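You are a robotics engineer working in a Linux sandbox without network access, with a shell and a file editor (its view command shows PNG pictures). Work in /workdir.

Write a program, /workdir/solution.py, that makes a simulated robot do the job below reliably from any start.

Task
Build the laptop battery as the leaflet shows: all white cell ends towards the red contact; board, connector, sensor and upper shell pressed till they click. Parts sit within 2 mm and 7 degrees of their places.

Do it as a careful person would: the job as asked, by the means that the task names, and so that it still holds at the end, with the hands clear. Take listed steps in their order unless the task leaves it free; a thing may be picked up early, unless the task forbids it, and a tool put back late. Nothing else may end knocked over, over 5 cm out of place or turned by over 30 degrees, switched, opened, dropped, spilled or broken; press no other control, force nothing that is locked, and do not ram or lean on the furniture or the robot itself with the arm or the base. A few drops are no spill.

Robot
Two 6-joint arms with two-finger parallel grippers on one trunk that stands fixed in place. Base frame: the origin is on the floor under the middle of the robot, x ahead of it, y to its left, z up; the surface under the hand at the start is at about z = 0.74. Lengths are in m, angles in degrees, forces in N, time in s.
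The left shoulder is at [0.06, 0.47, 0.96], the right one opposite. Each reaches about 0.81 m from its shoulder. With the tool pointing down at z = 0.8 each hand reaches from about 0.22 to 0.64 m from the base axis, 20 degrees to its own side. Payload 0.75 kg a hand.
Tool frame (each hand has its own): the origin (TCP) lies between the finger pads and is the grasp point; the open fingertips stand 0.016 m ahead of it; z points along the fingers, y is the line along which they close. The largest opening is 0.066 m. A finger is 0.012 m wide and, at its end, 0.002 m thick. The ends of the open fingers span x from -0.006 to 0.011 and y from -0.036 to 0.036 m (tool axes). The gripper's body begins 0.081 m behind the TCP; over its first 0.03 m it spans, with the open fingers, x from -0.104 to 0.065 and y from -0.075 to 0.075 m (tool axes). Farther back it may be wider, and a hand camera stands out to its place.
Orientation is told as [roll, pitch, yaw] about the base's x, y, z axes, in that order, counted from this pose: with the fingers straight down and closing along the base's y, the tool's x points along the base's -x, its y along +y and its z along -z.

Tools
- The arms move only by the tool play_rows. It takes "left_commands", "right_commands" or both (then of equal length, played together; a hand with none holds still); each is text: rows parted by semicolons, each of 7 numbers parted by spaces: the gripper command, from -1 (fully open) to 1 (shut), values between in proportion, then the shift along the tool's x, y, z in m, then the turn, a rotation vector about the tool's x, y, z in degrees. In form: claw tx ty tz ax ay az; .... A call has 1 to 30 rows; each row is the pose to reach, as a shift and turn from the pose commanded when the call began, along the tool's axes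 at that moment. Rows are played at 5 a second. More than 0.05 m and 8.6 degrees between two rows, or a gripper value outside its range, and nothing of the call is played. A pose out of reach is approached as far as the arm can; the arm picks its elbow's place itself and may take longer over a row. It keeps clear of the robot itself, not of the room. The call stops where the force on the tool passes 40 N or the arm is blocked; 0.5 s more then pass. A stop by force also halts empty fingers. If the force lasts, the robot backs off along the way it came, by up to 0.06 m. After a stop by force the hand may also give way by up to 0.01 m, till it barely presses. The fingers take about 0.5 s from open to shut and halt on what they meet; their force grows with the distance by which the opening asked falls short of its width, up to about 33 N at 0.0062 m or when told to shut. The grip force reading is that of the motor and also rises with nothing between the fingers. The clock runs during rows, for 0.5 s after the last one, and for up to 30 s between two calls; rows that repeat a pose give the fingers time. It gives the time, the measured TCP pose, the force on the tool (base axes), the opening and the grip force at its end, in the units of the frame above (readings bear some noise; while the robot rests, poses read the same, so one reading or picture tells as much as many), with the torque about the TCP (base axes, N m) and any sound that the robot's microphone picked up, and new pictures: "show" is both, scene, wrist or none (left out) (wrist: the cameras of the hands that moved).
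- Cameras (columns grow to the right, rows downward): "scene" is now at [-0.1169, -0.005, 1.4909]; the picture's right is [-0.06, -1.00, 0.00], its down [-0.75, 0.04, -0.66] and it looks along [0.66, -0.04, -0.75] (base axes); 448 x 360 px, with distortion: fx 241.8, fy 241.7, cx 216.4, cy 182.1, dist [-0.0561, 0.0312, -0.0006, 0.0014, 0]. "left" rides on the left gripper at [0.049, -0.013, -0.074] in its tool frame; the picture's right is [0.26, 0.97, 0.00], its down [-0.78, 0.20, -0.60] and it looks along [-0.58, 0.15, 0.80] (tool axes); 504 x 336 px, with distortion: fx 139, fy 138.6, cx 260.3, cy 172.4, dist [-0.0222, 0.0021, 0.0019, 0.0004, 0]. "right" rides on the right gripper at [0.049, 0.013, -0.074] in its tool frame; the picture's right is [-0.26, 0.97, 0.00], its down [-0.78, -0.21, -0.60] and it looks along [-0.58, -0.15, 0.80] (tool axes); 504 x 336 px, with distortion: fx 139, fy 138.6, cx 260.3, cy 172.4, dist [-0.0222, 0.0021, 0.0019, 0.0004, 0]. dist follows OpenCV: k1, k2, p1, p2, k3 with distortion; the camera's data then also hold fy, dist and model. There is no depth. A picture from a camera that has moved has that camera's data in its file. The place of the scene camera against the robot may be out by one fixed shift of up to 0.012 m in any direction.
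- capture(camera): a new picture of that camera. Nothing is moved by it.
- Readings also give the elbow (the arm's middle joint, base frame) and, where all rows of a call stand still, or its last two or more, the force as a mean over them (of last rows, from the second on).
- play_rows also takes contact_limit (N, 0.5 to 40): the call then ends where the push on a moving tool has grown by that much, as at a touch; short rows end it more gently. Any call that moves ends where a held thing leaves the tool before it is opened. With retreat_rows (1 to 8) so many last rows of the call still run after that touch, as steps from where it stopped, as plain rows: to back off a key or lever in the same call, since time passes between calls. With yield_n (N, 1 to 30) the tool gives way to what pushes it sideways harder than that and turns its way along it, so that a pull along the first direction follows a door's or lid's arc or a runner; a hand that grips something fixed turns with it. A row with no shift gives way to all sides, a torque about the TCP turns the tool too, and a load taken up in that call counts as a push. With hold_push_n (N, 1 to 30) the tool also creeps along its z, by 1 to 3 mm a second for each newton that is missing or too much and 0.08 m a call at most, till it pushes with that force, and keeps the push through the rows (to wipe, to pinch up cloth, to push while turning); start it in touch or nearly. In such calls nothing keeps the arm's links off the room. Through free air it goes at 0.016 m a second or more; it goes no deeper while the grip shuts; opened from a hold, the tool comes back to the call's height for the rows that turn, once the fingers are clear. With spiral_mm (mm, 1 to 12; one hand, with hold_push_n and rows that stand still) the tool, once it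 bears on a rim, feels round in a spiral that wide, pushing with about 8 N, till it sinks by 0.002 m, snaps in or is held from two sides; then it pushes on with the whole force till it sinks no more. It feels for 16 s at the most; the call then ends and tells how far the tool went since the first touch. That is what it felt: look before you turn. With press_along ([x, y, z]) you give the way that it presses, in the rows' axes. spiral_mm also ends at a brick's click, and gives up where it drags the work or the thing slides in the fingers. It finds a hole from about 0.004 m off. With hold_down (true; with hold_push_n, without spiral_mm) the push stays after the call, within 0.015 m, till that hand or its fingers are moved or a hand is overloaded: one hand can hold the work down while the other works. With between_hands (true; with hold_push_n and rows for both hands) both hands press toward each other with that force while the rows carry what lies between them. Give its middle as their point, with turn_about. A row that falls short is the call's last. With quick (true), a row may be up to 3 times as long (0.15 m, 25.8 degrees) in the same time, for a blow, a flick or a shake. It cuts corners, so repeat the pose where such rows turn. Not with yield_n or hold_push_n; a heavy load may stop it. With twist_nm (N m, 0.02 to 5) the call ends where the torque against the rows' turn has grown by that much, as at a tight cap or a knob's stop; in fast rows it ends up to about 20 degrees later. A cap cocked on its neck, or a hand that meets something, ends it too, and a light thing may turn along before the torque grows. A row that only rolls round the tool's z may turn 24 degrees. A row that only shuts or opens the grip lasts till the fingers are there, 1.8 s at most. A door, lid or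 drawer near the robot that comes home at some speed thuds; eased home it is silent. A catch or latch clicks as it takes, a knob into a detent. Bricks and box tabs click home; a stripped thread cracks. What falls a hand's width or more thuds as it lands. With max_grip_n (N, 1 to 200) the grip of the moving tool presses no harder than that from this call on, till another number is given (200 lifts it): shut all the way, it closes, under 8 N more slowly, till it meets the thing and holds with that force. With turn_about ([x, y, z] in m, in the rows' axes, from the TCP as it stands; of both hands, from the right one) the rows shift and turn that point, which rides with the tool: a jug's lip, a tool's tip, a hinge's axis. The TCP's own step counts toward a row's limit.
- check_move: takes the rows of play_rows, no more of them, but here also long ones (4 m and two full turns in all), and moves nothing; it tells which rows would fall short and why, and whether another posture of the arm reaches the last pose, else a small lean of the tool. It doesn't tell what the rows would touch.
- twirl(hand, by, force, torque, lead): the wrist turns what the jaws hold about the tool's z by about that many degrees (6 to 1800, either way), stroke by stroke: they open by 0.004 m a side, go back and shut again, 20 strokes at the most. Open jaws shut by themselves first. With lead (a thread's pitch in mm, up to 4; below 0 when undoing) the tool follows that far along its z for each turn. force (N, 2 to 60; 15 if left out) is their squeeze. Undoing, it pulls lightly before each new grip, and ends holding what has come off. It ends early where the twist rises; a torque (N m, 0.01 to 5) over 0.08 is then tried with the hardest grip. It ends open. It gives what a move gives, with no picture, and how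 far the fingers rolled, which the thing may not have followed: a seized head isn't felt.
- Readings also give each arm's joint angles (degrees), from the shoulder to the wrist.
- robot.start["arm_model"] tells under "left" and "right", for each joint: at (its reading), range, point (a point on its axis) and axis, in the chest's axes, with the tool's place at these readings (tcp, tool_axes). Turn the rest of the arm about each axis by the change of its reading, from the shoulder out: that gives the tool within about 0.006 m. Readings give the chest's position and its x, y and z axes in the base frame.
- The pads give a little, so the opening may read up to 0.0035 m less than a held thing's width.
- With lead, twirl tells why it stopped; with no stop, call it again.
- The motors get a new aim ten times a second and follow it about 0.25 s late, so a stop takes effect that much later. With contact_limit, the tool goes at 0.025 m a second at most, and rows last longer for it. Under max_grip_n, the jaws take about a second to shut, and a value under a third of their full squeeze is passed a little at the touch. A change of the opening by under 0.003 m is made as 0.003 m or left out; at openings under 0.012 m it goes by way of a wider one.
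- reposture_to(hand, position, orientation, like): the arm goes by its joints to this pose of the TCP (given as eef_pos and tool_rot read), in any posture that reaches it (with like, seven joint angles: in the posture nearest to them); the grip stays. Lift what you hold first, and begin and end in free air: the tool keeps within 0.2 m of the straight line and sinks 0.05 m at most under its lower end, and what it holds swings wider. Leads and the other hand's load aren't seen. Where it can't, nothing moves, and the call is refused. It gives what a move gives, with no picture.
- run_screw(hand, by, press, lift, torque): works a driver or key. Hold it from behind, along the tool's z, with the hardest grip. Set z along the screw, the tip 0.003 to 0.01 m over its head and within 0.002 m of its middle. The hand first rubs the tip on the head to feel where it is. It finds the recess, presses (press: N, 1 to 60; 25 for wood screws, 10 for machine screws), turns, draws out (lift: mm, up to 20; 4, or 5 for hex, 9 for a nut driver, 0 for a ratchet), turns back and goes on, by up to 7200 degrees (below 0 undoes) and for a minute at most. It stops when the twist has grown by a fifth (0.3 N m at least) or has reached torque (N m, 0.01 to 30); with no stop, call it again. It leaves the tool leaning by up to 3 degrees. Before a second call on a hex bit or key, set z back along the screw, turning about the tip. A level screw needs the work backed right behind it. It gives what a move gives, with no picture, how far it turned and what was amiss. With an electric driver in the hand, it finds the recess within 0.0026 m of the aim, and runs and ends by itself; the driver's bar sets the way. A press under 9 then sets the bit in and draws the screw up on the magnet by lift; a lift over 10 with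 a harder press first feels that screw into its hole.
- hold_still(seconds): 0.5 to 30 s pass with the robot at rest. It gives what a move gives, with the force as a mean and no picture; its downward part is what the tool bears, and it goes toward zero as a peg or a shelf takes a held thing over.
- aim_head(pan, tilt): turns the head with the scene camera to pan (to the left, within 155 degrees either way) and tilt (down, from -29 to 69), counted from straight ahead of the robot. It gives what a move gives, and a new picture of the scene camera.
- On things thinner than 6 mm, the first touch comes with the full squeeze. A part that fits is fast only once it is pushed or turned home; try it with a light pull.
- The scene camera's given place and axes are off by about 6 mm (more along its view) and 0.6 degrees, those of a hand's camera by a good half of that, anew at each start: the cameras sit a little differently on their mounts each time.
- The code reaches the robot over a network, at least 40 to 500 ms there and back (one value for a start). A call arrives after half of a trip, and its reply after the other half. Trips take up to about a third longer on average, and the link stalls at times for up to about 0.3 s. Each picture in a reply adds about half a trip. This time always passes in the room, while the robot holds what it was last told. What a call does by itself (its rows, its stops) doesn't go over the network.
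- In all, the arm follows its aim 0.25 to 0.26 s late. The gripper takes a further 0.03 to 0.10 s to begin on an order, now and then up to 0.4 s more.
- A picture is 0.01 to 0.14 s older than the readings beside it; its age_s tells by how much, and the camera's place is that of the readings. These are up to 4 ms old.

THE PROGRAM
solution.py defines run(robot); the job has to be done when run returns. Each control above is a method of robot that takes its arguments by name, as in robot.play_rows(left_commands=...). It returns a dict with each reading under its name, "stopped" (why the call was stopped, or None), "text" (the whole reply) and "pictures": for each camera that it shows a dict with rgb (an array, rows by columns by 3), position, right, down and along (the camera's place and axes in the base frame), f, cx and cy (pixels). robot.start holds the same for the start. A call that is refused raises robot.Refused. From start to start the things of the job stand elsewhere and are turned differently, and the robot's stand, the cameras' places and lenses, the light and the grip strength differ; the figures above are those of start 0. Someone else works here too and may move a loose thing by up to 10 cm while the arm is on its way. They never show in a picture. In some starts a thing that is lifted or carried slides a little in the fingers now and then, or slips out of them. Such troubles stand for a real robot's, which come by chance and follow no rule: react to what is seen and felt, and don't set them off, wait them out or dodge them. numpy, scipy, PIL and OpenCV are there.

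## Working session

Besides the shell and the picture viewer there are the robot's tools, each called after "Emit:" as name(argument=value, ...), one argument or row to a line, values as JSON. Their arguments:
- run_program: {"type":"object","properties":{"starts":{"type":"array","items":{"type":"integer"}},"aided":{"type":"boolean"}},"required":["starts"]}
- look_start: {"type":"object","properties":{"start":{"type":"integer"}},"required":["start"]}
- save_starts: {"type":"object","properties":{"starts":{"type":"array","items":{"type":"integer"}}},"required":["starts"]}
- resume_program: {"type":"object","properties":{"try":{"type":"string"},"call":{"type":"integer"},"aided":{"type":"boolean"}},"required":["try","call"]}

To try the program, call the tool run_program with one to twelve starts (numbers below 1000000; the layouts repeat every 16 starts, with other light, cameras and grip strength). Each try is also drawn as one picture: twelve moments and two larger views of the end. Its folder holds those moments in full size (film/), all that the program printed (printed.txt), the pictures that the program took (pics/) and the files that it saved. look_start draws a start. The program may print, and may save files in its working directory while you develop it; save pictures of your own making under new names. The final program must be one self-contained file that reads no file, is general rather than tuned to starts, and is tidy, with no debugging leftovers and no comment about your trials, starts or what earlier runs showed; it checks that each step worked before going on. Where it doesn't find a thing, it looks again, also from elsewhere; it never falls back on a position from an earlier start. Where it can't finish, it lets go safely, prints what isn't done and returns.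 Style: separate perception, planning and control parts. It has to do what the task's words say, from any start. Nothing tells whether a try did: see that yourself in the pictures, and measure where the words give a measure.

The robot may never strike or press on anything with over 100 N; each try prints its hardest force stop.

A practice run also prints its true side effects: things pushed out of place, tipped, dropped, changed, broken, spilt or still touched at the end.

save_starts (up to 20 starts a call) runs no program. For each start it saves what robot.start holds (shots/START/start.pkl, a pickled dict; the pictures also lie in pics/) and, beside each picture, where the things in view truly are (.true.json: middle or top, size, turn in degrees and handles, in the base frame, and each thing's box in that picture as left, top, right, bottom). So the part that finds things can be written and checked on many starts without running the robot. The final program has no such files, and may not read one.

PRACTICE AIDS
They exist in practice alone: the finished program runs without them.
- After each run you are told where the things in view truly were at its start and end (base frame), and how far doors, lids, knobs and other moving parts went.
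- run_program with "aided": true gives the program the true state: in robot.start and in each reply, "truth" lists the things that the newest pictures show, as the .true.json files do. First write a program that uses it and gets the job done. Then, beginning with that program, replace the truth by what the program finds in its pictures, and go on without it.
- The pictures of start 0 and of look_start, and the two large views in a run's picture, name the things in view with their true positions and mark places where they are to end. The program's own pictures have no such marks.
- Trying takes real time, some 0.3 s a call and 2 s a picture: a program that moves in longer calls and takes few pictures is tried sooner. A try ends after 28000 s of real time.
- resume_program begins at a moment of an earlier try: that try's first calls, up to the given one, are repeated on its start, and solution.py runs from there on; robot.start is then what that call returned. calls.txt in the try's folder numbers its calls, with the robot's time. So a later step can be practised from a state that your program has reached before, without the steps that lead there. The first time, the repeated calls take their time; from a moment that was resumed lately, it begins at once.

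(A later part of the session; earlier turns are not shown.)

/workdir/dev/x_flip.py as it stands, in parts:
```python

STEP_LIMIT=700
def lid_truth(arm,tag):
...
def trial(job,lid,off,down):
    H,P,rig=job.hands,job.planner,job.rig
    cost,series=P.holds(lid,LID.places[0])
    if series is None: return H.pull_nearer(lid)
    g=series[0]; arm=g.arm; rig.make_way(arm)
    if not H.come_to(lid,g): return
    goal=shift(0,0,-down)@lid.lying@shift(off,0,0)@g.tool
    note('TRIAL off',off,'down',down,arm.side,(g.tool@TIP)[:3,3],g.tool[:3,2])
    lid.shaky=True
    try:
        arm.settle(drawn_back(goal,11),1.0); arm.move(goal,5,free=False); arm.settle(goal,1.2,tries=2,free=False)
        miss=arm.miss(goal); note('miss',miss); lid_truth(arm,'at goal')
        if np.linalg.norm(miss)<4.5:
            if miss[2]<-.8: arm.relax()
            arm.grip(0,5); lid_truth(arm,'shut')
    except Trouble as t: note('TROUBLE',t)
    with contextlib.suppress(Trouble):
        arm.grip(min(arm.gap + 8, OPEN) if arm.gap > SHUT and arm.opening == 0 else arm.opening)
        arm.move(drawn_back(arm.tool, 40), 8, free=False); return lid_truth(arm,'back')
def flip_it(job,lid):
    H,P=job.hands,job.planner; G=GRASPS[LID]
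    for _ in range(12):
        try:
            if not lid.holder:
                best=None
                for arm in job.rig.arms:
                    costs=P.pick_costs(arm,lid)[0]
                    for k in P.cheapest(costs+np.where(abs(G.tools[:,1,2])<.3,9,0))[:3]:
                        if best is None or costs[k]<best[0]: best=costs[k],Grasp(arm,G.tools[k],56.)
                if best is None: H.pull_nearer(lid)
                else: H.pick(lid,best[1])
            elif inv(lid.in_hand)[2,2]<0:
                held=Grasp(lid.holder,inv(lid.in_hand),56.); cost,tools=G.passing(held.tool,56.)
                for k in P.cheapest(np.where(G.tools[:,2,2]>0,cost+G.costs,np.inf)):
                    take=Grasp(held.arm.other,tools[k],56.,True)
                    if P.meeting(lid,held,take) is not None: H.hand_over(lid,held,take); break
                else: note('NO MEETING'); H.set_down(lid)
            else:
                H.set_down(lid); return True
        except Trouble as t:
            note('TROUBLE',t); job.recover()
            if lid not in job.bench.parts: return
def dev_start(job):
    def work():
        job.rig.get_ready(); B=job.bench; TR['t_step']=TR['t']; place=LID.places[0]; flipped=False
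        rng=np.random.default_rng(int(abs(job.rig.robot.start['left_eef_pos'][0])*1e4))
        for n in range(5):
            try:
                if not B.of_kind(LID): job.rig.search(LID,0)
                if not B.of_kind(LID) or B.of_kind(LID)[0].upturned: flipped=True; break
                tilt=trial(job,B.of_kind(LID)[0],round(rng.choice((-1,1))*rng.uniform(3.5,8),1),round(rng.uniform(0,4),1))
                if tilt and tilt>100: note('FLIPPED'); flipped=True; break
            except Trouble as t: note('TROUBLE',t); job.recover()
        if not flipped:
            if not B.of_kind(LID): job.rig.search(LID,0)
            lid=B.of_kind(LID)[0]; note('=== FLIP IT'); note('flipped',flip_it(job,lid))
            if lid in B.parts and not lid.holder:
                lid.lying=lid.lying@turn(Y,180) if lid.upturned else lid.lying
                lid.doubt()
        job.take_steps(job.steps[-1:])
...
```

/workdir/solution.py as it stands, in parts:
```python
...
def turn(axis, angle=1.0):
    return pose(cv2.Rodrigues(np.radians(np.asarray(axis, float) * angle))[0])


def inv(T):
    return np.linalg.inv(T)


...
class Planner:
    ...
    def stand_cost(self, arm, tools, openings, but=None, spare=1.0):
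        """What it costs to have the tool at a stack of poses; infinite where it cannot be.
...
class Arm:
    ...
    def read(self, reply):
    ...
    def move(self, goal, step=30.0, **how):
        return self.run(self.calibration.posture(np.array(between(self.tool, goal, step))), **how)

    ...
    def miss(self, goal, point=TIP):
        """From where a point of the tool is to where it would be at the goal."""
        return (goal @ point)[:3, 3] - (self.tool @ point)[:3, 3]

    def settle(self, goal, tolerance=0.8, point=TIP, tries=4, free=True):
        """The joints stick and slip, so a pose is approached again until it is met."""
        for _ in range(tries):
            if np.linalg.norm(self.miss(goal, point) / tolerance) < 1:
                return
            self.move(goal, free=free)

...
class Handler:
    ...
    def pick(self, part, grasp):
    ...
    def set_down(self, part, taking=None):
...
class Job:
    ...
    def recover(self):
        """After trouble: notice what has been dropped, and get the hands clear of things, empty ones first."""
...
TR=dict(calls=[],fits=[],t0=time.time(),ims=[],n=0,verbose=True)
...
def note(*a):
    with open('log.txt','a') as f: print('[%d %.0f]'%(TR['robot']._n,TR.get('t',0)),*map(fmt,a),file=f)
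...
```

```bash
cd /workdir; python3 - <<'E'
s=open('dev/x_flip.py').read()
s=s.replace("""arm.move(goal,5,free=False); arm.settle(goal,1.2,tries=2,free=False)
""","""arm.move(goal,5,free=False)
        if arm.miss(goal)[2]>-4.5: arm.settle(goal,2.5,tries=2,free=False)
""")
s=s.replace("""                H.set_down(lid); return True
""","""                arm=lid.holder; spots=np.array([home@turn(Y,180)@turn(Z,a) for a in (0,180)])
                cs=P.stand_cost(arm,spots@inv(lid.in_hand),65.5,lid,0.)
                if np.isfinite(cs).any(): P.stopover=lambda *a:(0,spots[cs.argmin()])
                try: H.set_down(lid)
                finally: P.__dict__.pop('stopover',None)
                return True
""")
s=s.replace("""                else: H.pick(lid,best[1])""","""                else: home=lid.lying; H.pick(lid,best[1])""")
s=s.replace("""note('TROUBLE',t); job.recover()
            if lid not in job.bench.parts: return""","""note('TROUBLE',t); job.recover()
            if lid not in job.bench.parts or 'no room' in str(t): return""")
s=s.replace("for n in range(5):","for n in range(3):").replace("rng.uniform(3.5,8),1),round(rng.uniform(0,4),1)","rng.uniform(5,8),1),0")
s=s.replace("STEP_LIMIT=700","STEP_LIMIT=450")
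s=s.replace("note('flipped',flip_it(job,lid))","TR['t_step']=TR['t']; note('flipped',flip_it(job,lid))")
open('dev/x_flip.py','w').write(s)
E
dev/build dev/x_flip.py; python3 -c "import ast;ast.parse(open('solution.py').read())"; dev/save r31
```

```text
(no output)
```

Emit:
run_program(
  starts=[186,188,189,192,193,196,197,211,226,258],
  aided=true,
)

```text
start 186: the program ran to its end; ended at 336 s after 138 calls; force stops 0; side effects: none; picture: runs/032_start186/film.png
truly, at the start (base frame, m): minus contact middle [0.412, -0.136, 0.755], turned -92.0 degrees; bridge contact middle [0.41, -0.184, 0.755], turned -92.0 degrees; plus contact middle [0.476, -0.186, 0.755], turned -92.0 degrees; battery cell middle [0.376, 0.098, 0.749], turned 21.0 degrees; battery cell middle [0.438, 0.27, 0.755], turned 90.0 degrees; battery cell middle [0.436, -0.035, 0.749], turned 94.0 degrees; battery cell middle [0.388, 0.153, 0.749], turned -167.0 degrees; battery cell middle [0.326, 0.247, 0.749], turned 51.0 degrees; battery cell middle [0.411, 0.194, 0.749], turned 174.0 degrees; control board middle [0.339, -0.1, 0.743], turned -86.0 degrees; connector middle [0.351, -0.009, 0.743], turned -1.0 degrees; heat sensor middle [0.361, 0.041, 0.743], turned -45.0 degrees; upper battery shell middle [0.63, 0.049, 0.747], turned -88.0 degrees; red lead middle [0.402, -0.285, 0.742]; contact rest middle [0.503, -0.163, 0.745], turned -92.0 degrees; wide red plug middle [0.5, -0.26, 0.744], turned -90.0 degrees
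truly, at the end (base frame, m): minus contact middle [0.412, -0.136, 0.755], turned -92.0 degrees; bridge contact middle [0.41, -0.184, 0.755], turned -92.0 degrees; bridge contact middle [0.478, -0.138, 0.755], turned -92.0 degrees; plus contact middle [0.476, -0.186, 0.755], turned -92.0 degrees; battery cell middle [0.376, 0.098, 0.749], turned 21.0 degrees; battery cell middle [0.438, 0.27, 0.755], turned 90.0 degrees; battery cell middle [0.436, -0.035, 0.749], turned 94.0 degrees; battery cell middle [0.388, 0.153, 0.749], turned -167.0 degrees; battery cell middle [0.326, 0.247, 0.749], turned 51.0 degrees; battery cell middle [0.411, 0.194, 0.749], turned 174.0 degrees; control board middle [0.339, -0.1, 0.743], turned -86.0 degrees; connector middle [0.351, -0.009, 0.743], turned -1.0 degrees; heat sensor middle [0.361, 0.041, 0.743], turned -45.0 degrees; upper battery shell middle [0.498, 0.06, 0.756], turned -90.0 degrees; yellow lead middle [0.402, -0.405, 0.742]; red lead middle [0.402, -0.285, 0.742]
Not done: minus contact, bridge contact, bridge contact, plus contact, control board, connector, heat sensor, battery cell, battery cell, battery cell, battery cell, battery cell, battery cell.

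start 188: the program ran to its end; ended at 332 s after 129 calls; force stops 0; side effects: none; picture: runs/032_start188/film.png
truly, at the start (base frame, m): minus contact middle [0.34, -0.241, 0.755], turned -81.0 degrees; bridge contact middle [0.348, -0.289, 0.755], turned -81.0 degrees; bridge contact middle [0.405, -0.231, 0.755], turned -81.0 degrees; plus contact middle [0.413, -0.278, 0.755], turned -81.0 degrees; battery cell middle [0.297, -0.008, 0.749], turned 89.0 degrees; battery cell middle [0.274, 0.142, 0.749], turned -80.0 degrees; battery cell middle [0.329, 0.069, 0.749], turned -151.0 degrees; battery cell middle [0.673, 0.179, 0.749], turned -157.0 degrees; battery cell middle [0.508, 0.17, 0.755], turned -90.0 degrees; battery cell middle [0.453, 0.116, 0.755], turned 118.0 degrees; control board middle [0.359, -0.041, 0.743], turned 111.0 degrees; connector middle [0.342, -0.195, 0.747], turned 46.0 degrees; heat sensor middle [0.596, -0.219, 0.743], turned 26.0 degrees; upper battery shell middle [0.566, -0.026, 0.747], turned -101.0 degrees; contact rest middle [0.435, -0.25, 0.745], turned -81.0 degrees; lower battery shell middle [0.448, -0.04, 0.746], turned -90.0 degrees
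truly, at the end (base frame, m): minus contact middle [0.34, -0.241, 0.755], turned -81.0 degrees; bridge contact middle [0.348, -0.289, 0.755], turned -81.0 degrees; bridge contact middle [0.405, -0.231, 0.755], turned -81.0 degrees; plus contact middle [0.413, -0.278, 0.755], turned -81.0 degrees; battery cell middle [0.297, -0.008, 0.749], turned 89.0 degrees; battery cell middle [0.274, 0.142, 0.749], turned -80.0 degrees; battery cell middle [0.329, 0.069, 0.749], turned -151.0 degrees; battery cell middle [0.673, 0.179, 0.749], turned -157.0 degrees; battery cell middle [0.508, 0.17, 0.755], turned -90.0 degrees; battery cell middle [0.453, 0.116, 0.755], turned 118.0 degrees; control board middle [0.359, -0.041, 0.743], turned 111.0 degrees; connector middle [0.342, -0.195, 0.747], turned 46.0 degrees; upper battery shell middle [0.448, -0.04, 0.756], turned -90.0 degrees; red lead middle [0.352, -0.385, 0.742]; white tray middle [0.418, 0.35, 0.757], turned -90.0 degrees; yellow lead middle [0.352, -0.505, 0.742]
Not done: minus contact, bridge contact, bridge contact, plus contact, control board, connector, heat sensor, battery cell, battery cell, battery cell, battery cell, battery cell, battery cell.

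start 189: the program ran to its end; ended at 310 s after 159 calls; force stops 0; side effects: none; picture: runs/032_start189/film.png
truly, at the start (base frame, m): minus contact middle [0.392, -0.208, 0.755], turned -102.0 degrees; bridge contact middle [0.382, -0.255, 0.755], turned -102.0 degrees; bridge contact middle [0.456, -0.221, 0.755], turned -102.0 degrees; plus contact middle [0.447, -0.268, 0.755], turned -102.0 degrees; battery cell middle [0.308, 0.223, 0.749], turned -148.0 degrees; battery cell middle [0.409, 0.126, 0.755], turned -28.0 degrees; battery cell middle [0.31, -0.064, 0.749], turned 128.0 degrees; battery cell middle [0.374, -0.003, 0.749], turned 101.0 degrees; battery cell middle [0.585, 0.098, 0.749], turned 179.0 degrees; battery cell middle [0.305, 0.039, 0.749], turned 136.0 degrees; control board middle [0.535, -0.208, 0.749], turned 127.0 degrees; connector middle [0.611, -0.255, 0.748], turned 47.0 degrees; heat sensor middle [0.384, -0.074, 0.743], turned -68.0 degrees; upper battery shell middle [0.563, -0.04, 0.747], turned -90.0 degrees; lower battery shell middle [0.448, -0.04, 0.746], turned -90.0 degrees; cell rest middle [0.448, 0.17, 0.745], turned -90.0 degrees
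truly, at the end (base frame, m): bridge contact middle [0.382, -0.255, 0.755], turned -102.0 degrees; bridge contact middle [0.456, -0.221, 0.755], turned -102.0 degrees; plus contact middle [0.447, -0.268, 0.755], turned -102.0 degrees; battery cell middle [0.308, 0.223, 0.749], turned -148.0 degrees; battery cell middle [0.409, 0.126, 0.755], turned -28.0 degrees; battery cell middle [0.31, -0.064, 0.749], turned 128.0 degrees; battery cell middle [0.374, -0.003, 0.749], turned 101.0 degrees; battery cell middle [0.585, 0.098, 0.749], turned 179.0 degrees; battery cell middle [0.305, 0.039, 0.749], turned 136.0 degrees; control board middle [0.535, -0.208, 0.749], turned 127.0 degrees; connector middle [0.611, -0.255, 0.748], turned 47.0 degrees; upper battery shell middle [0.448, -0.04, 0.756], turned -90.0 degrees; red lead middle [0.352, -0.385, 0.742]; white tray middle [0.418, 0.35, 0.757], turned -90.0 degrees; yellow lead middle [0.352, -0.505, 0.742]; slim red plug middle [0.45, -0.41, 0.744], turned -90.0 degrees
Not done: minus contact, bridge contact, bridge contact, plus contact, control board, connector, heat sensor, battery cell, battery cell, battery cell, battery cell, battery cell, battery cell.

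start 192: the program ran to its end; ended at 449 s after 158 calls; force stops 0; side effects: none; picture: runs/032_start192/film.png
truly, at the start (base frame, m): minus contact middle [0.356, -0.234, 0.755], turned -92.0 degrees; bridge contact middle [0.354, -0.282, 0.755], turned -92.0 degrees; bridge contact middle [0.422, -0.237, 0.755], turned -92.0 degrees; plus contact middle [0.42, -0.285, 0.755], turned -92.0 degrees; battery cell middle [0.294, 0.165, 0.749], turned -115.0 degrees; battery cell middle [0.346, -0.05, 0.749], turned 151.0 degrees; battery cell middle [0.45, 0.186, 0.755], turned 93.0 degrees; battery cell middle [0.659, 0.078, 0.749], turned -94.0 degrees; battery cell middle [0.324, 0.027, 0.749], turned 70.0 degrees; battery cell middle [0.614, 0.177, 0.752], turned -45.0 degrees; control board middle [0.363, -0.311, 0.749], turned -174.0 degrees; connector middle [0.298, -0.125, 0.743], turned -122.0 degrees; heat sensor middle [0.658, -0.178, 0.743], turned 39.0 degrees; upper battery shell middle [0.581, -0.06, 0.747], turned -84.0 degrees; contact rest middle [0.447, -0.261, 0.745], turned -92.0 degrees; red lead middle [0.352, -0.385, 0.742]
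truly, at the end (base frame, m): minus contact middle [0.356, -0.234, 0.755], turned -92.0 degrees; bridge contact middle [0.354, -0.282, 0.755], turned -92.0 degrees; bridge contact middle [0.422, -0.237, 0.755], turned -92.0 degrees; plus contact middle [0.42, -0.285, 0.755], turned -92.0 degrees; battery cell middle [0.294, 0.165, 0.749], turned -115.0 degrees; battery cell middle [0.346, -0.05, 0.749], turned 151.0 degrees; battery cell middle [0.45, 0.186, 0.755], turned 93.0 degrees; battery cell middle [0.659, 0.078, 0.749], turned -94.0 degrees; battery cell middle [0.324, 0.027, 0.749], turned 70.0 degrees; battery cell middle [0.614, 0.177, 0.752], turned -45.0 degrees; control board middle [0.363, -0.311, 0.749], turned -174.0 degrees; connector middle [0.298, -0.125, 0.743], turned -122.0 degrees; heat sensor middle [0.658, -0.178, 0.743], turned 39.0 degrees; upper battery shell middle [0.448, -0.04, 0.756], turned -90.0 degrees; red lead middle [0.352, -0.385, 0.742]; white tray middle [0.418, 0.35, 0.757], turned -90.0 degrees
Not done: minus contact, bridge contact, bridge contact, plus contact, control board, connector, heat sensor, battery cell, battery cell, battery cell, battery cell, battery cell, battery cell.

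start 193: the program ran to its end; ended at 716 s after 353 calls; force stops 0; side effects: pack top is still touched; picture: runs/032_start193/film.png
truly, at the start (base frame, m): minus contact middle [0.383, -0.114, 0.755], turned -97.0 degrees; bridge contact middle [0.378, -0.162, 0.755], turned -97.0 degrees; bridge contact middle [0.449, -0.122, 0.755], turned -97.0 degrees; plus contact middle [0.443, -0.169, 0.755], turned -97.0 degrees; battery cell middle [0.362, 0.009, 0.749], turned -24.0 degrees; battery cell middle [0.348, 0.262, 0.755], turned -88.0 degrees; battery cell middle [0.652, 0.174, 0.749], turned -104.0 degrees; battery cell middle [0.342, 0.123, 0.749], turned 15.0 degrees; battery cell middle [0.28, 0.186, 0.749], turned -87.0 degrees; battery cell middle [0.3, 0.281, 0.749], turned 85.0 degrees; control board middle [0.592, -0.121, 0.749], turned -30.0 degrees; connector middle [0.3, -0.188, 0.743], turned -46.0 degrees; heat sensor middle [0.283, 0.004, 0.743], turned -120.0 degrees; upper battery shell middle [0.563, 0.052, 0.747], turned -93.0 degrees; lower battery shell middle [0.448, 0.06, 0.746], turned -90.0 degrees; cell rest middle [0.449, 0.256, 0.745], turned -89.0 degrees
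truly, at the end (base frame, m): bridge contact middle [0.378, -0.162, 0.755], turned -97.0 degrees; plus contact middle [0.443, -0.169, 0.755], turned -97.0 degrees; battery cell middle [0.362, 0.009, 0.749], turned -24.0 degrees; battery cell middle [0.348, 0.262, 0.755], turned -88.0 degrees; battery cell middle [0.652, 0.174, 0.749], turned -104.0 degrees; battery cell middle [0.342, 0.123, 0.749], turned 15.0 degrees; battery cell middle [0.28, 0.186, 0.749], turned -87.0 degrees; battery cell middle [0.3, 0.281, 0.749], turned 85.0 degrees; control board middle [0.592, -0.121, 0.749], turned -30.0 degrees; connector middle [0.3, -0.188, 0.743], turned -46.0 degrees; upper battery shell middle [0.289, -0.044, 0.778], turned 86.0 degrees; lower battery shell middle [0.448, 0.06, 0.746], turned -90.0 degrees; contact rest middle [0.472, -0.148, 0.745], turned -97.0 degrees; red lead middle [0.353, -0.285, 0.742]; wide red plug middle [0.453, -0.259, 0.744], turned -90.0 degrees; yellow lead middle [0.352, -0.405, 0.742]
out of time

start 196: the program ran to its end; ended at 294 s after 114 calls; force stops 0; side effects: none; picture: runs/032_start196/film.png
truly, at the start (base frame, m): minus contact middle [0.382, -0.047, 0.755], turned -88.0 degrees; bridge contact middle [0.384, -0.095, 0.755], turned -88.0 degrees; bridge contact middle [0.448, -0.045, 0.755], turned -88.0 degrees; plus contact middle [0.45, -0.093, 0.755], turned -88.0 degrees; battery cell middle [0.61, 0.256, 0.749], turned 149.0 degrees; battery cell middle [0.278, 0.34, 0.749], turned 63.0 degrees; battery cell middle [0.358, 0.288, 0.749], turned -180.0 degrees; battery cell middle [0.595, 0.343, 0.749], turned 56.0 degrees; battery cell middle [0.583, 0.048, 0.749],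 turned -107.0 degrees; battery cell middle [0.605, 0.174, 0.749], turned 164.0 degrees; control board middle [0.501, -0.174, 0.743], turned 22.0 degrees; connector middle [0.396, 0.191, 0.743], turned -84.0 degrees; heat sensor middle [0.452, -0.016, 0.749], turned 162.0 degrees; upper battery shell middle [0.316, 0.14, 0.747], turned 78.0 degrees; cell rest middle [0.448, 0.37, 0.745], turned -90.0 degrees; lower battery shell middle [0.448, 0.16, 0.746], turned -90.0 degrees
truly, at the end (base frame, m): minus contact middle [0.382, -0.047, 0.755], turned -88.0 degrees; bridge contact middle [0.384, -0.095, 0.755], turned -88.0 degrees; bridge contact middle [0.448, -0.045, 0.755], turned -88.0 degrees; plus contact middle [0.45, -0.093, 0.755], turned -88.0 degrees; battery cell middle [0.61, 0.256, 0.749], turned 149.0 degrees; battery cell middle [0.278, 0.34, 0.749], turned 63.0 degrees; battery cell middle [0.358, 0.288, 0.749], turned -180.0 degrees; battery cell middle [0.595, 0.343, 0.749], turned 56.0 degrees; battery cell middle [0.583, 0.048, 0.749], turned -107.0 degrees; battery cell middle [0.605, 0.174, 0.749], turned 164.0 degrees; control board middle [0.501, -0.174, 0.743], turned 22.0 degrees; connector middle [0.396, 0.191, 0.743], turned -84.0 degrees; heat sensor middle [0.452, -0.016, 0.749], turned 162.0 degrees; upper battery shell middle [0.448, 0.16, 0.756], turned -90.0 degrees; blue lead middle [0.352, -0.425, 0.742]; yellow lead middle [0.352, -0.305, 0.742]
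Not done: minus contact, bridge contact, bridge contact, plus contact, control board, connector, heat sensor, battery cell, battery cell, battery cell, battery cell, battery cell, battery cell.

start 197: the program ran to its end; ended at 280 s after 115 calls; force stops 0; side effects: none; picture: runs/032_start197/film.png
truly, at the start (base frame, m): minus contact middle [0.361, -0.184, 0.755], turned -91.0 degrees; bridge contact middle [0.36, -0.232, 0.755], turned -91.0 degrees; bridge contact middle [0.427, -0.185, 0.755], turned -91.0 degrees; plus contact middle [0.426, -0.233, 0.755], turned -91.0 degrees; battery cell middle [0.462, 0.156, 0.749], turned 174.0 degrees; battery cell middle [0.303, 0.125, 0.749], turned -135.0 degrees; battery cell middle [0.638, 0.151, 0.749], turned -122.0 degrees; battery cell middle [0.468, 0.22, 0.755], turned -90.0 degrees; battery cell middle [0.324, 0.024, 0.749], turned 117.0 degrees; battery cell middle [0.658, 0.283, 0.749], turned 115.0 degrees; control board middle [0.344, -0.068, 0.743], turned 135.0 degrees; connector middle [0.322, -0.261, 0.748], turned 171.0 degrees; heat sensor middle [0.393, -0.142, 0.743], turned 67.0 degrees; upper battery shell middle [0.565, -0.016, 0.747], turned -74.0 degrees; contact rest middle [0.452, -0.209, 0.745], turned -91.0 degrees; wide red plug middle [0.45, -0.31, 0.744], turned -90.0 degrees
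truly, at the end (base frame, m): minus contact middle [0.361, -0.184, 0.755], turned -91.0 degrees; bridge contact middle [0.36, -0.232, 0.755], turned -91.0 degrees; bridge contact middle [0.427, -0.185, 0.755], turned -91.0 degrees; plus contact middle [0.426, -0.233, 0.755], turned -91.0 degrees; battery cell middle [0.462, 0.156, 0.749], turned 174.0 degrees; battery cell middle [0.303, 0.125, 0.749], turned -135.0 degrees; battery cell middle [0.638, 0.151, 0.749], turned -122.0 degrees; battery cell middle [0.468, 0.22, 0.755], turned -90.0 degrees; battery cell middle [0.324, 0.024, 0.749], turned 117.0 degrees; battery cell middle [0.658, 0.283, 0.749], turned 115.0 degrees; control board middle [0.344, -0.068, 0.743], turned 135.0 degrees; connector middle [0.322, -0.261, 0.748], turned 171.0 degrees; heat sensor middle [0.393, -0.142, 0.743], turned 67.0 degrees; upper battery shell middle [0.448, 0.01, 0.756], turned -90.0 degrees; red lead middle [0.352, -0.335, 0.742]; yellow lead middle [0.352, -0.455, 0.742]
Not done: minus contact, bridge contact, bridge contact, plus contact, control board, connector, heat sensor, battery cell, battery cell, battery cell, battery cell, battery cell, battery cell.

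start 211: the program ran to its end; ended at 342 s after 167 calls; force stops 0; side effects: none; picture: runs/032_start211/film.png
truly, at the start (base frame, m): minus contact middle [0.373, -0.139, 0.755], turned -83.0 degrees; bridge contact middle [0.379, -0.187, 0.755], turned -83.0 degrees; bridge contact middle [0.439, -0.131, 0.755], turned -83.0 degrees; plus contact middle [0.444, -0.179, 0.755], turned -83.0 degrees; battery cell middle [0.288, 0.158, 0.749], turned 178.0 degrees; battery cell middle [0.287, 0.2, 0.749], turned -171.0 degrees; battery cell middle [0.364, 0.16, 0.749], turned -99.0 degrees; battery cell middle [0.301, 0.098, 0.749], turned -38.0 degrees; battery cell middle [0.353, -0.004, 0.749], turned 69.0 degrees; battery cell middle [0.591, 0.201, 0.749], turned 49.0 degrees; control board middle [0.638, -0.129, 0.743], turned -87.0 degrees; connector middle [0.291, -0.022, 0.743], turned -45.0 degrees; heat sensor middle [0.311, -0.214, 0.743], turned -175.0 degrees; upper battery shell middle [0.578, 0.053, 0.747], turned -93.0 degrees; contact rest middle [0.467, -0.152, 0.745], turned -83.0 degrees; red lead middle [0.352, -0.285, 0.742]
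truly, at the end (base frame, m): plus contact middle [0.444, -0.179, 0.755], turned -83.0 degrees; battery cell middle [0.288, 0.158, 0.749], turned 178.0 degrees; battery cell middle [0.287, 0.2, 0.749], turned -171.0 degrees; battery cell middle [0.364, 0.16, 0.749], turned -99.0 degrees; battery cell middle [0.301, 0.098, 0.749], turned -38.0 degrees; battery cell middle [0.353, -0.004, 0.749], turned 69.0 degrees; battery cell middle [0.591, 0.201, 0.749], turned 49.0 degrees; control board middle [0.638, -0.129, 0.743], turned -87.0 degrees; connector middle [0.291, -0.022, 0.743], turned -45.0 degrees; heat sensor middle [0.311, -0.214, 0.743], turned -175.0 degrees; upper battery shell middle [0.441, 0.061, 0.759], turned -86.0 degrees; yellow lead middle [0.352, -0.405, 0.742]; red lead middle [0.352, -0.285, 0.742]; white tray middle [0.418, 0.45, 0.757], turned -90.0 degrees; wide yellow plug middle [0.45, -0.38, 0.744], turned -90.0 degrees; blue lead middle [0.352, -0.525, 0.742]
Not done: minus contact, bridge contact, bridge contact, plus contact, control board, connector, heat sensor, battery cell, battery cell, battery cell, battery cell, battery cell, battery cell.

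start 226: the program ran to its end; ended at 287 s after 122 calls; force stops 0; side effects: none; picture: runs/032_start226/film.png
truly, at the start (base frame, m): minus contact middle [0.328, -0.295, 0.755], turned -89.0 degrees; bridge contact middle [0.329, -0.343, 0.755], turned -89.0 degrees; bridge contact middle [0.394, -0.294, 0.755], turned -89.0 degrees; plus contact middle [0.395, -0.342, 0.755], turned -89.0 degrees; battery cell middle [0.394, 0.054, 0.749], turned 179.0 degrees; battery cell middle [0.282, 0.135, 0.749], turned -77.0 degrees; battery cell middle [0.361, -0.065, 0.749], turned -135.0 degrees; battery cell middle [0.628, -0.053, 0.749], turned -88.0 degrees; battery cell middle [0.34, -0.167, 0.749], turned 152.0 degrees; battery cell middle [0.666, 0.144, 0.749], turned 115.0 degrees; control board middle [0.528, -0.418, 0.743], turned 120.0 degrees; connector middle [0.631, -0.214, 0.743], turned -105.0 degrees; heat sensor middle [0.304, -0.048, 0.743], turned 49.0 degrees; upper battery shell middle [0.533, -0.071, 0.747], turned -86.0 degrees; cell rest middle [0.467, 0.124, 0.745], turned -91.0 degrees; lower battery shell middle [0.448, -0.09, 0.746], turned -90.0 degrees
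truly, at the end (base frame, m): minus contact middle [0.328, -0.295, 0.755], turned -89.0 degrees; bridge contact middle [0.329, -0.343, 0.755], turned -89.0 degrees; bridge contact middle [0.394, -0.294, 0.755], turned -89.0 degrees; plus contact middle [0.395, -0.342, 0.755], turned -89.0 degrees; battery cell middle [0.394, 0.054, 0.749], turned 179.0 degrees; battery cell middle [0.282, 0.135, 0.749], turned -77.0 degrees; battery cell middle [0.361, -0.065, 0.749], turned -135.0 degrees; battery cell middle [0.628, -0.053, 0.749], turned -88.0 degrees; battery cell middle [0.34, -0.167, 0.749], turned 152.0 degrees; battery cell middle [0.666, 0.144, 0.749], turned 115.0 degrees; control board middle [0.528, -0.418, 0.743], turned 120.0 degrees; connector middle [0.631, -0.214, 0.743], turned -105.0 degrees; heat sensor middle [0.304, -0.048, 0.743], turned 49.0 degrees; upper battery shell middle [0.448, -0.09, 0.756], turned -90.0 degrees; red lead middle [0.352, -0.435, 0.742]; contact rest middle [0.421, -0.317, 0.745], turned -89.0 degrees
Not done: minus contact, bridge contact, bridge contact, plus contact, control board, connector, heat sensor, battery cell, battery cell, battery cell, battery cell, battery cell, battery cell.

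start 258: the program ran to its end; ended at 690 s after 250 calls; force stops 0; side effects: none; picture: runs/032_start258/film.png
truly, at the start (base frame, m): minus contact middle [0.328, -0.295, 0.755], turned -89.0 degrees; bridge contact middle [0.329, -0.343, 0.755], turned -89.0 degrees; bridge contact middle [0.394, -0.294, 0.755], turned -89.0 degrees; plus contact middle [0.395, -0.342, 0.755], turned -89.0 degrees; battery cell middle [0.394, 0.054, 0.749], turned 179.0 degrees; battery cell middle [0.282, 0.135, 0.749], turned -77.0 degrees; battery cell middle [0.361, -0.065, 0.749], turned -135.0 degrees; battery cell middle [0.628, -0.053, 0.749], turned -88.0 degrees; battery cell middle [0.34, -0.167, 0.749], turned 152.0 degrees; battery cell middle [0.666, 0.144, 0.749], turned 115.0 degrees; control board middle [0.528, -0.418, 0.743], turned 120.0 degrees; connector middle [0.631, -0.214, 0.743], turned -105.0 degrees; heat sensor middle [0.304, -0.048, 0.743], turned 49.0 degrees; upper battery shell middle [0.533, -0.071, 0.747], turned -86.0 degrees; contact rest middle [0.421, -0.317, 0.745], turned -89.0 degrees; lower battery shell middle [0.448, -0.09, 0.746], turned -90.0 degrees
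truly, at the end (base frame, m): minus contact middle [0.328, -0.295, 0.755], turned -89.0 degrees; bridge contact middle [0.329, -0.343, 0.755], turned -89.0 degrees; bridge contact middle [0.394, -0.294, 0.755], turned -89.0 degrees; plus contact middle [0.395, -0.342, 0.755], turned -89.0 degrees; battery cell middle [0.394, 0.054, 0.749], turned 179.0 degrees; battery cell middle [0.284, 0.132, 0.749], turned -76.0 degrees; battery cell middle [0.361, -0.065, 0.749], turned -135.0 degrees; battery cell middle [0.628, -0.053, 0.749], turned -88.0 degrees; battery cell middle [0.34, -0.167, 0.749], turned 152.0 degrees; battery cell middle [0.666, 0.144, 0.749], turned 115.0 degrees; control board middle [0.528, -0.418, 0.743], turned 120.0 degrees; connector middle [0.631, -0.214, 0.743], turned -105.0 degrees; upper battery shell middle [0.293, 0.036, 0.76], turned 95.0 degrees; red lead middle [0.352, -0.435, 0.742]; contact rest middle [0.421, -0.317, 0.745], turned -89.0 degrees; white tray middle [0.418, 0.3, 0.757], turned -90.0 degrees
out of time
```

```bash
cd /workdir; for s in 211 193 258; do echo "=== $s"; grep -v "fit \|truth\|window\|creep" runs/032_start$s/log.txt | cut -c1-170 | tail -60; done
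```

```text
=== 211
[50 154]    LID shut [586.0 51.0 747.0] yaw -92.0 tilt 0 tip [589.0 136.6 744.9] gap 55.2 F 10
[53 157]    LID back [586.0 51.0 747.0] yaw -92.0 tilt 0 tip [588.5 148.3 782.4] gap 63.0 F 23
[64 170] TRIAL off -8.0 down 0 left [0.0 83.2 -1.5] [0.0 -0.3 -0.9]
[69 177] miss [-5.4 0.3 -10.2]
[70 177]    LID at goal [592.0 47.0 747.0] yaw -92.0 tilt 0 tip [586.1 134.1 755.9] gap 65.1 F 20
[73 180]    LID back [593.0 47.0 747.0] yaw -92.0 tilt 0 tip [587.5 148.2 792.8] gap 66.0 F 20
[73 180] === FLIP IT
[81 197] at the grasp right [-0.8 -0.2 -0.5]
[82 199] gap 54.9 of 56.0
[92 222] at the grasp left [-2.5 0.2 -0.9]
[93 224] gap 54.9 of 56.0
[98 234] TROUBLE there is no room for the upper battery shell
[99 236] flipped None
[99 236] === STEP 13 upper battery shell cpu 47
[99 236] plan upper battery shell 12.5 (left,False) (right,True) [408.2 22.6 957.2]
[107 252] at the grasp right [-0.3 1.0 0.5]
[108 254] gap 54.9 of 56.0
[112 262] plan upper battery shell 4.1 (right,False) [415.9 -22.3 915.3]
[120 278] lid hover [-1.2 -0.6 4.3 -2.2 -0.6 6.7 -1.4 -0.4 8.1 -2.3 -0.4 10.5]
[121 279] lid corner [-0.8 -0.6 0.2 -0.2 -0.6 3.8 -0.9 -0.8 4.2 -0.3 -0.8 7.9]
[122 281] lid drawn [0.4 0.8 0.3 1.7 0.8 3.1 0.3 0.4 4.2 1.5 0.4 7.0]
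[123 282] lid edge [0.2 0.8 0.6 1.6 0.8 2.1 0.1 0.5 4.4 1.5 0.5 5.9]
[124 284] lid folded [0.7 -0.2 0.8 0.7 -0.2 0.9 0.7 -0.2 1.2 0.7 -0.2 1.3]
[125 285] lid seen [0.5 -0.5 -0.1 -0.2 -0.5 1.4 0.5 -0.3 0.8 -0.3 -0.3 2.2]
[126 287] press 6 reads 14 [-0.3 -0.4 0.1]
[127 288] press 8 reads 12 [-0.4 -0.6 -0.0]
[128 289] press 10 reads 13 [-0.4 -1.1 -0.6]
[129 290] press 12 reads 18 [-0.5 -1.2 -0.6]
[130 291] press 14 reads 20 [-0.7 -1.6 -1.1]
[131 292] press 16 reads 20 [-0.7 -2.1 -1.5]
[132 293] press 18 reads 21 [-0.8 -5.5 -6.0]
[132 293] lid pressed [3.8 -7.6 -3.1 -7.9 -8.2 -14.4 3.6 -4.5 0.5 -8.1 -5.1 -10.8]
[135 297] lid hover [-0.2 -1.1 4.0 -0.9 -1.1 6.4 -0.4 -1.0 7.7 -1.0 -1.0 10.0]
[136 298] lid corner [-1.3 -1.9 -1.5 -2.3 -2.0 2.1 -1.4 -1.8 2.4 -2.4 -1.8 6.1]
[137 300] lid drawn [2.4 -0.3 -0.8 3.9 -0.4 2.3 2.2 -0.8 3.4 3.7 -0.8 6.5]
[138 301] lid edge [2.9 -2.3 -1.2 6.1 -2.3 -0.9 2.7 -3.1 2.9 5.9 -3.1 3.2]
[139 302] lid folded [3.4 -2.7 0.9 3.7 -2.7 0.6 3.4 -2.7 1.4 3.7 -2.7 1.2]
[140 304] lid seen [-1.8 -0.2 5.8 11.5 -0.8 -3.6 -1.9 -3.5 6.3 11.4 -4.1 -3.1]
[141 306] press 6 reads 10 [-1.5 -1.4 -1.4]
[142 307] press 8 reads 13 [-1.9 -1.6 -1.8]
[143 308] press 10 reads 17 [-2.1 -2.1 -2.2]
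[144 309] press 12 reads 19 [-2.1 -2.2 -2.4]
[145 310] press 14 reads 17 [-3.0 -2.6 -4.9]
[146 311] press 16 reads 20 [-3.0 -2.7 -4.9]
[147 312] press 18 reads 26 [-2.9 -3.2 -5.5]
[147 312] lid pressed [-1.0 -4.9 2.6 1.5 -5.9 -18.0 -1.1 -5.2 5.9 1.4 -6.2 -14.6]
[153 318] lid hover [-1.3 -3.4 4.9 -2.5 -3.4 7.4 -1.4 -3.1 8.8 -2.6 -3.1 11.3]
[154 320] lid corner [-1.5 -2.0 -0.6 -3.1 -2.1 2.9 -1.6 -1.7 3.7 -3.2 -1.7 7.2]
[155 321] lid drawn [-0.8 -1.2 -1.4 1.8 -1.3 1.0 -0.9 -1.9 2.4 1.6 -1.9 4.8]
[156 323] lid edge [-0.8 0.3 -0.6 2.8 0.3 -1.2 -0.9 -0.6 2.8 2.7 -0.6 2.3]
[157 324] lid folded [-0.2 0.5 1.0 1.0 0.5 0.1 -0.2 0.2 1.4 1.0 0.2 0.6]
[158 326] lid seen [0.3 2.2 0.2 -6.1 2.0 6.6 0.3 3.8 -0.5 -6.1 3.7 6.0]
[159 327] press 6 reads 13 [-1.5 -0.7 -0.3]
[160 328] press 8 reads 17 [-2.2 -1.6 -0.4]
[161 329] press 10 reads 15 [-2.2 -2.7 -0.7]
[162 330] press 12 reads 17 [-2.3 -2.9 -0.9]
[163 331] SOUND ['heard: snap']
[163 331] press 14 reads 18 [-2.4 -3.7 -2.1]
[163 331] lid pressed [0.9 -2.6 0.0 -14.9 -3.2 -4.1 0.8 1.4 2.0 -15.1 0.8 -2.1]
[168 342] real 611 cpu 52
=== 193
[32 99] found bridge contact (1.31,382,-168,753) (1.23,452,-125,755) (-0.02,475,-138,755) (-0.08,432,-112,755) (0.28,350,230,755) (-0.31,432,-132,755)
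[32 99] found plus contact (0.98,448,-175,755) (-0.09,465,-168,755) (-0.1,430,-162,755) (0.3,445,-268,749) (-0.24,465,-188,755)
[32 99] found control board (1.06,598,-128,745) (-0.32,648,-140,743) (-0.37,637,-166,743) (-0.53,422,-380,743) (-0.56,558,-94,744)
[32 99] found connector (1.67,305,-190,743) (-0.38,452,-502,743) (-0.45,540,502,743) (-1,440,-82,747) (-1,438,195,747)
[32 99] found heat sensor (1.42,290,0,743) (0.32,455,-315,743) (0.1,635,-152,743) (0.09,558,-108,747) (-0.05,580,-125,747)
[32 99] found battery cell (1.47,305,277,749) (1.39,352,263,754) (1.38,285,183,749) (1.31,344,118,749) (1.29,367,6,749) (1.06,656,173,749) (-0.43,289,300,749) (-0.5,304,1
[32 99] found upper battery shell (1.8,568,48,748) (-0.21,566,114,748) (-0.26,704,252,748) (-0.54,745,209,748) (-0.57,682,319,748)
[34 137] TRIAL off 5.6 down 0 left [0.0 47.6 -1.5] [0.0 -0.3 -0.9]
[36 141] miss [-2.8 1.1 -12.1]
[37 141]    LID at goal [571.0 46.0 747.0] yaw -94.0 tilt 0 tip [579.2 92.4 758.6] gap 65.0 F 15
[40 145]    LID back [571.0 46.0 747.0] yaw -94.0 tilt 0 tip [579.7 108.0 793.6] gap 65.0 F 18
[42 150] TRIAL off 7.1 down 0 left [0.0 59.4 -1.5] [0.0 -0.3 -0.9]
[47 156] miss [-7.4 1.9 -25.1]
[48 156]    LID at goal [571.0 46.0 747.0] yaw -94.0 tilt 0 tip [589.5 102.2 771.5] gap 65.0 F 17
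[51 160]    LID back [571.0 46.0 747.0] yaw -94.0 tilt 0 tip [589.3 118.4 812.2] gap 65.0 F 27
[53 165] TRIAL off -5.7 down 0 left [0.0 71.3 -1.5] [0.0 -0.3 -0.9]
[59 172] miss [-0.5 -0.6 -1.1]
[60 172]    LID at goal [571.0 46.0 747.0] yaw -93.0 tilt 0 tip [570.9 117.4 747.6] gap 65.0 F 12
[63 176]    LID shut [569.0 45.0 747.0] yaw -92.0 tilt 0 tip [571.5 116.6 749.2] gap 55.1 F 18
[66 180]    LID back [569.0 45.0 747.0] yaw -91.0 tilt 0 tip [568.7 130.1 784.5] gap 62.9 F 22
[66 180] === FLIP IT
[74 191] at the grasp left [-1.5 -0.2 -0.0]
[75 193] gap 54.8 of 56.0
[88 219] at the grasp right [-0.8 -0.1 -0.7]
[89 221] gap 55.1 of 56.0
[109 253] flipped True
[109 253] === STEP 13 upper battery shell cpu 54
[109 253] plan upper battery shell 4.2 (right,False) [448.3 -256.0 754.8]
[116 267] TROUBLE the upper battery shell is not where it was seen
[124 288] found upper battery shell (0.15,450,-250,748) (-0.08,322,368,748) (-0.17,565,-288,748) (-0.17,422,-310,748) (-0.19,732,-73,748)
[124 288] plan upper battery shell 10.1 (right,False) (left,False) (right,True) [450.0 -250.0 747.5]
[131 302] TROUBLE the upper battery shell is not where it was seen
[149 347] found upper battery shell (-0.19,707,237,748) (-0.21,535,-298,748) (-0.22,380,-255,748) (-0.23,490,-320,748) (-0.29,462,-260,748)
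[164 392] found upper battery shell (-0.2,565,-282,748) (-0.25,500,-320,748) (-0.27,538,-302,748) (-0.3,408,-250,748) (-0.3,468,-258,748)
[179 433] found upper battery shell (0.26,448,-240,748) (-0.19,440,-272,748) (-0.23,498,-320,748) (-0.3,532,-305,748) (-0.34,775,-125,748)
[179 433] plan upper battery shell 10.5 (right,False) (left,False) (right,True) [447.5 -240.0 747.5]
[193 462] at the grasp right [-0.2 1.5 1.5]
[194 464] gap 54.8 of 56.0
[195 466] plan upper battery shell 9.9 (right,False) (left,False) (right,True) [446.1 -257.0 779.6]
[212 495] plan upper battery shell 11.1 (right,False) (left,False) (right,True) [293.7 -47.8 752.6]
[227 522] at the grasp right [-0.4 -0.9 -2.1]
[229 525] gap 54.8 of 56.0
[230 526] plan upper battery shell 10.8 (right,False) (left,False) (right,True) [293.2 -51.8 778.1]
[244 546] plan upper battery shell 12.1 (right,False) (left,False) (right,True) [293.1 -51.5 752.7]
[259 569] at the grasp right [0.0 0.4 -0.6]
[260 570] gap 54.8 of 56.0
[261 572] plan upper battery shell 11.8 (right,False) (left,False) (right,True) [291.8 -51.4 777.6]
[276 593] plan upper battery shell 13.1 (right,False) (left,False) (right,True) [294.0 -51.4 752.7]
[288 613] at the grasp right [0.6 0.6 1.2]
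[289 615] gap 54.8 of 56.0
[290 617] plan upper battery shell 12.8 (right,False) (left,False) (right,True) [292.9 -49.8 776.5]
[305 637] plan upper battery shell 14.1 (right,False) (left,False) (right,True) [293.8 -50.3 752.5]
[318 659] at the grasp right [0.3 -0.3 -1.9]
[320 662] gap 54.8 of 56.0
[321 663] plan upper battery shell 13.8 (right,False) (left,False) (right,True) [292.5 -50.3 778.0]
[335 683] plan upper battery shell 14.8 (left,False) (right,True) [293.2 -51.5 752.4]
[351 712] at the grasp left [-1.4 1.4 -1.4]
[353 715] gap 54.8 of 56.0
[354 716] OUT OF TIME
[354 716] real 1060 cpu 123
=== 258
[17 37] calibrated left [-0.8 0.0 -0.3 2.6 -0.4 1.3 -2.1 7.1 -2.5 0.2 -0.0 0.2 -0.0 0.1 -0.1]
[31 86] calibrated right [0.5 0.1 -0.2 -1.5 -1.0 -0.2 -2.4 9.7 -1.7 0.1 0.0 0.2 -0.1 0.0 0.0]
[32 94] found minus contact (1.13,332,-285,755) (0.27,540,235,749) (0.24,488,10,749) (0.06,510,252,749) (-0.04,488,-12,749)
[32 94] found bridge contact (1.33,395,-282,755) (1.1,332,-335,753) (0.17,420,-292,755) (0.14,355,-325,755) (0.06,418,-272,755) (-0.02,375,-292,755)
[32 94] found plus contact (0.86,398,-330,755) (0.77,442,-448,749) (0.55,440,-400,749) (0.04,378,-340,755) (-0.02,378,-320,755)
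[32 94] found control board (0.87,528,-406,743) (-0.41,422,-519,743) (-0.5,572,-429,743) (-0.56,551,-387,743) (-0.69,517,-352,749)
[32 94] found connector (1.69,630,-202,743) (-0.26,515,375,743) (-0.52,635,380,743) (-1,262,152,747) (-1,500,188,747)
[32 94] found heat sensor (1.32,305,-38,743) (0.31,452,-450,743) (0.11,522,-392,743) (0.06,540,-420,743) (0.02,552,-442,743)
[32 94] found battery cell (1.34,283,148,749) (1.33,668,152,749) (1.3,362,-56,749) (1.2,628,-33,749) (1.19,398,65,749) (1.11,344,-158,749) (-0.51,335,-131,749) (-0.6,347,
[32 94] found upper battery shell (1.73,534,-59,748) (-0.1,741,-255,748) (-0.16,683,-18,748) (-0.19,765,68,748) (-0.27,457,39,748)
[34 126] TRIAL off 5.6 down 0 right [0.0 -23.8 -1.5] [0.0 0.2 -1.0]
[39 133] miss [-1.7 -0.2 -1.2]
[40 133]    LID at goal [537.0 -60.0 747.0] yaw -85.0 tilt 0 tip [543.4 -84.2 746.8] gap 65.1 F 23
[43 136]    LID shut [541.0 -59.0 749.0] yaw -84.0 tilt 0 tip [543.7 -84.4 749.2] gap 55.0 F 9
[46 140]    LID back [542.0 -60.0 747.0] yaw -84.0 tilt 0 tip [544.0 -92.9 784.2] gap 63.0 F 19
[48 143] TRIAL off 7.2 down 0 right [0.0 -23.8 -1.5] [0.0 0.2 -1.0]
[51 148] miss [-5.8 -2.3 -18.4]
[52 148]    LID at goal [542.0 -60.0 747.0] yaw -84.0 tilt 0 tip [557.0 -80.9 763.8] gap 63.0 F 21
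[55 151]    LID back [542.0 -60.0 747.0] yaw -84.0 tilt 0 tip [556.1 -90.3 802.4] gap 63.0 F 27
[57 154] TRIAL off -7.2 down 0 right [0.0 -35.7 -1.5] [0.0 0.2 -1.0]
[61 160] miss [0.0 -0.6 1.2]
[62 160]    LID at goal [538.0 -60.0 747.0] yaw -85.0 tilt 0 tip [538.0 -95.9 744.4] gap 63.0 F 20
[64 162]    LID shut [536.0 -59.0 747.0] yaw -86.0 tilt 0 tip [538.5 -95.4 744.5] gap 55.2 F 19
[67 166]    LID back [536.0 -60.0 747.0] yaw -86.0 tilt 0 tip [538.5 -102.4 783.6] gap 63.2 F 25
[67 166] === FLIP IT
[72 174] at the grasp right [-1.4 -0.5 -1.3]
[74 176] gap 54.8 of 56.0
[85 200] at the grasp left [-0.5 -0.6 0.3]
[86 201] gap 55.0 of 56.0
[98 226] flipped True
[98 226] === STEP 13 upper battery shell cpu 47
[98 226] plan upper battery shell 0.8 (right,False) [295.1 47.8 760.9]
[100 234] TROUBLE the upper battery shell is not where it was seen
[114 282] found upper battery shell (0.33,318,232,748) (0.08,375,200,748) (-0.06,282,120,748) (-0.08,285,20,748) (-0.08,375,-25,748)
[114 282] plan upper battery shell 3.7 (left,False) [317.5 232.0 747.5]
[122 301] plan upper battery shell 3.3 (left,False) [464.9 223.6 747.2]
[129 312] TROUBLE the upper battery shell is not where it was seen
[151 372] found upper battery shell (0.03,370,-15,748) (-0.11,354,52,748) (-0.13,295,5,748) (-0.16,282,115,748) (-0.3,410,28,748)
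[170 432] found upper battery shell (0.17,372,-22,748) (0.01,300,-5,748) (-0.14,328,15,748) (-0.14,762,-193,748) (-0.27,325,160,748)
[170 432] plan upper battery shell 11.2 (right,False) (right,False) (left,True) [372.5 -22.5 747.5]
[172 448] TROUBLE the upper battery shell is not where it was seen
[194 509] found upper battery shell (0.04,288,28,748) (-0.1,325,25,748) (-0.11,372,-12,748) (-0.27,762,72,748) (-0.37,328,162,749)
[214 572] found upper battery shell (0.09,772,-308,748) (-0.08,375,-22,748) (-0.08,363,153,754) (-0.14,270,28,748) (-0.16,305,28,748)
[232 628] found upper battery shell (-0.1,330,15,748) (-0.1,312,-62,748) (-0.13,305,158,748) (-0.14,300,30,748) (-0.32,356,52,748)
[251 690] found upper battery shell (0.45,292,-10,748) (-0.01,765,70,748) (-0.15,372,-15,748) (-0.31,368,82,754) (-0.37,328,20,748)
[251 690] OUT OF TIME
[251 690] real 1053 cpu 115
```

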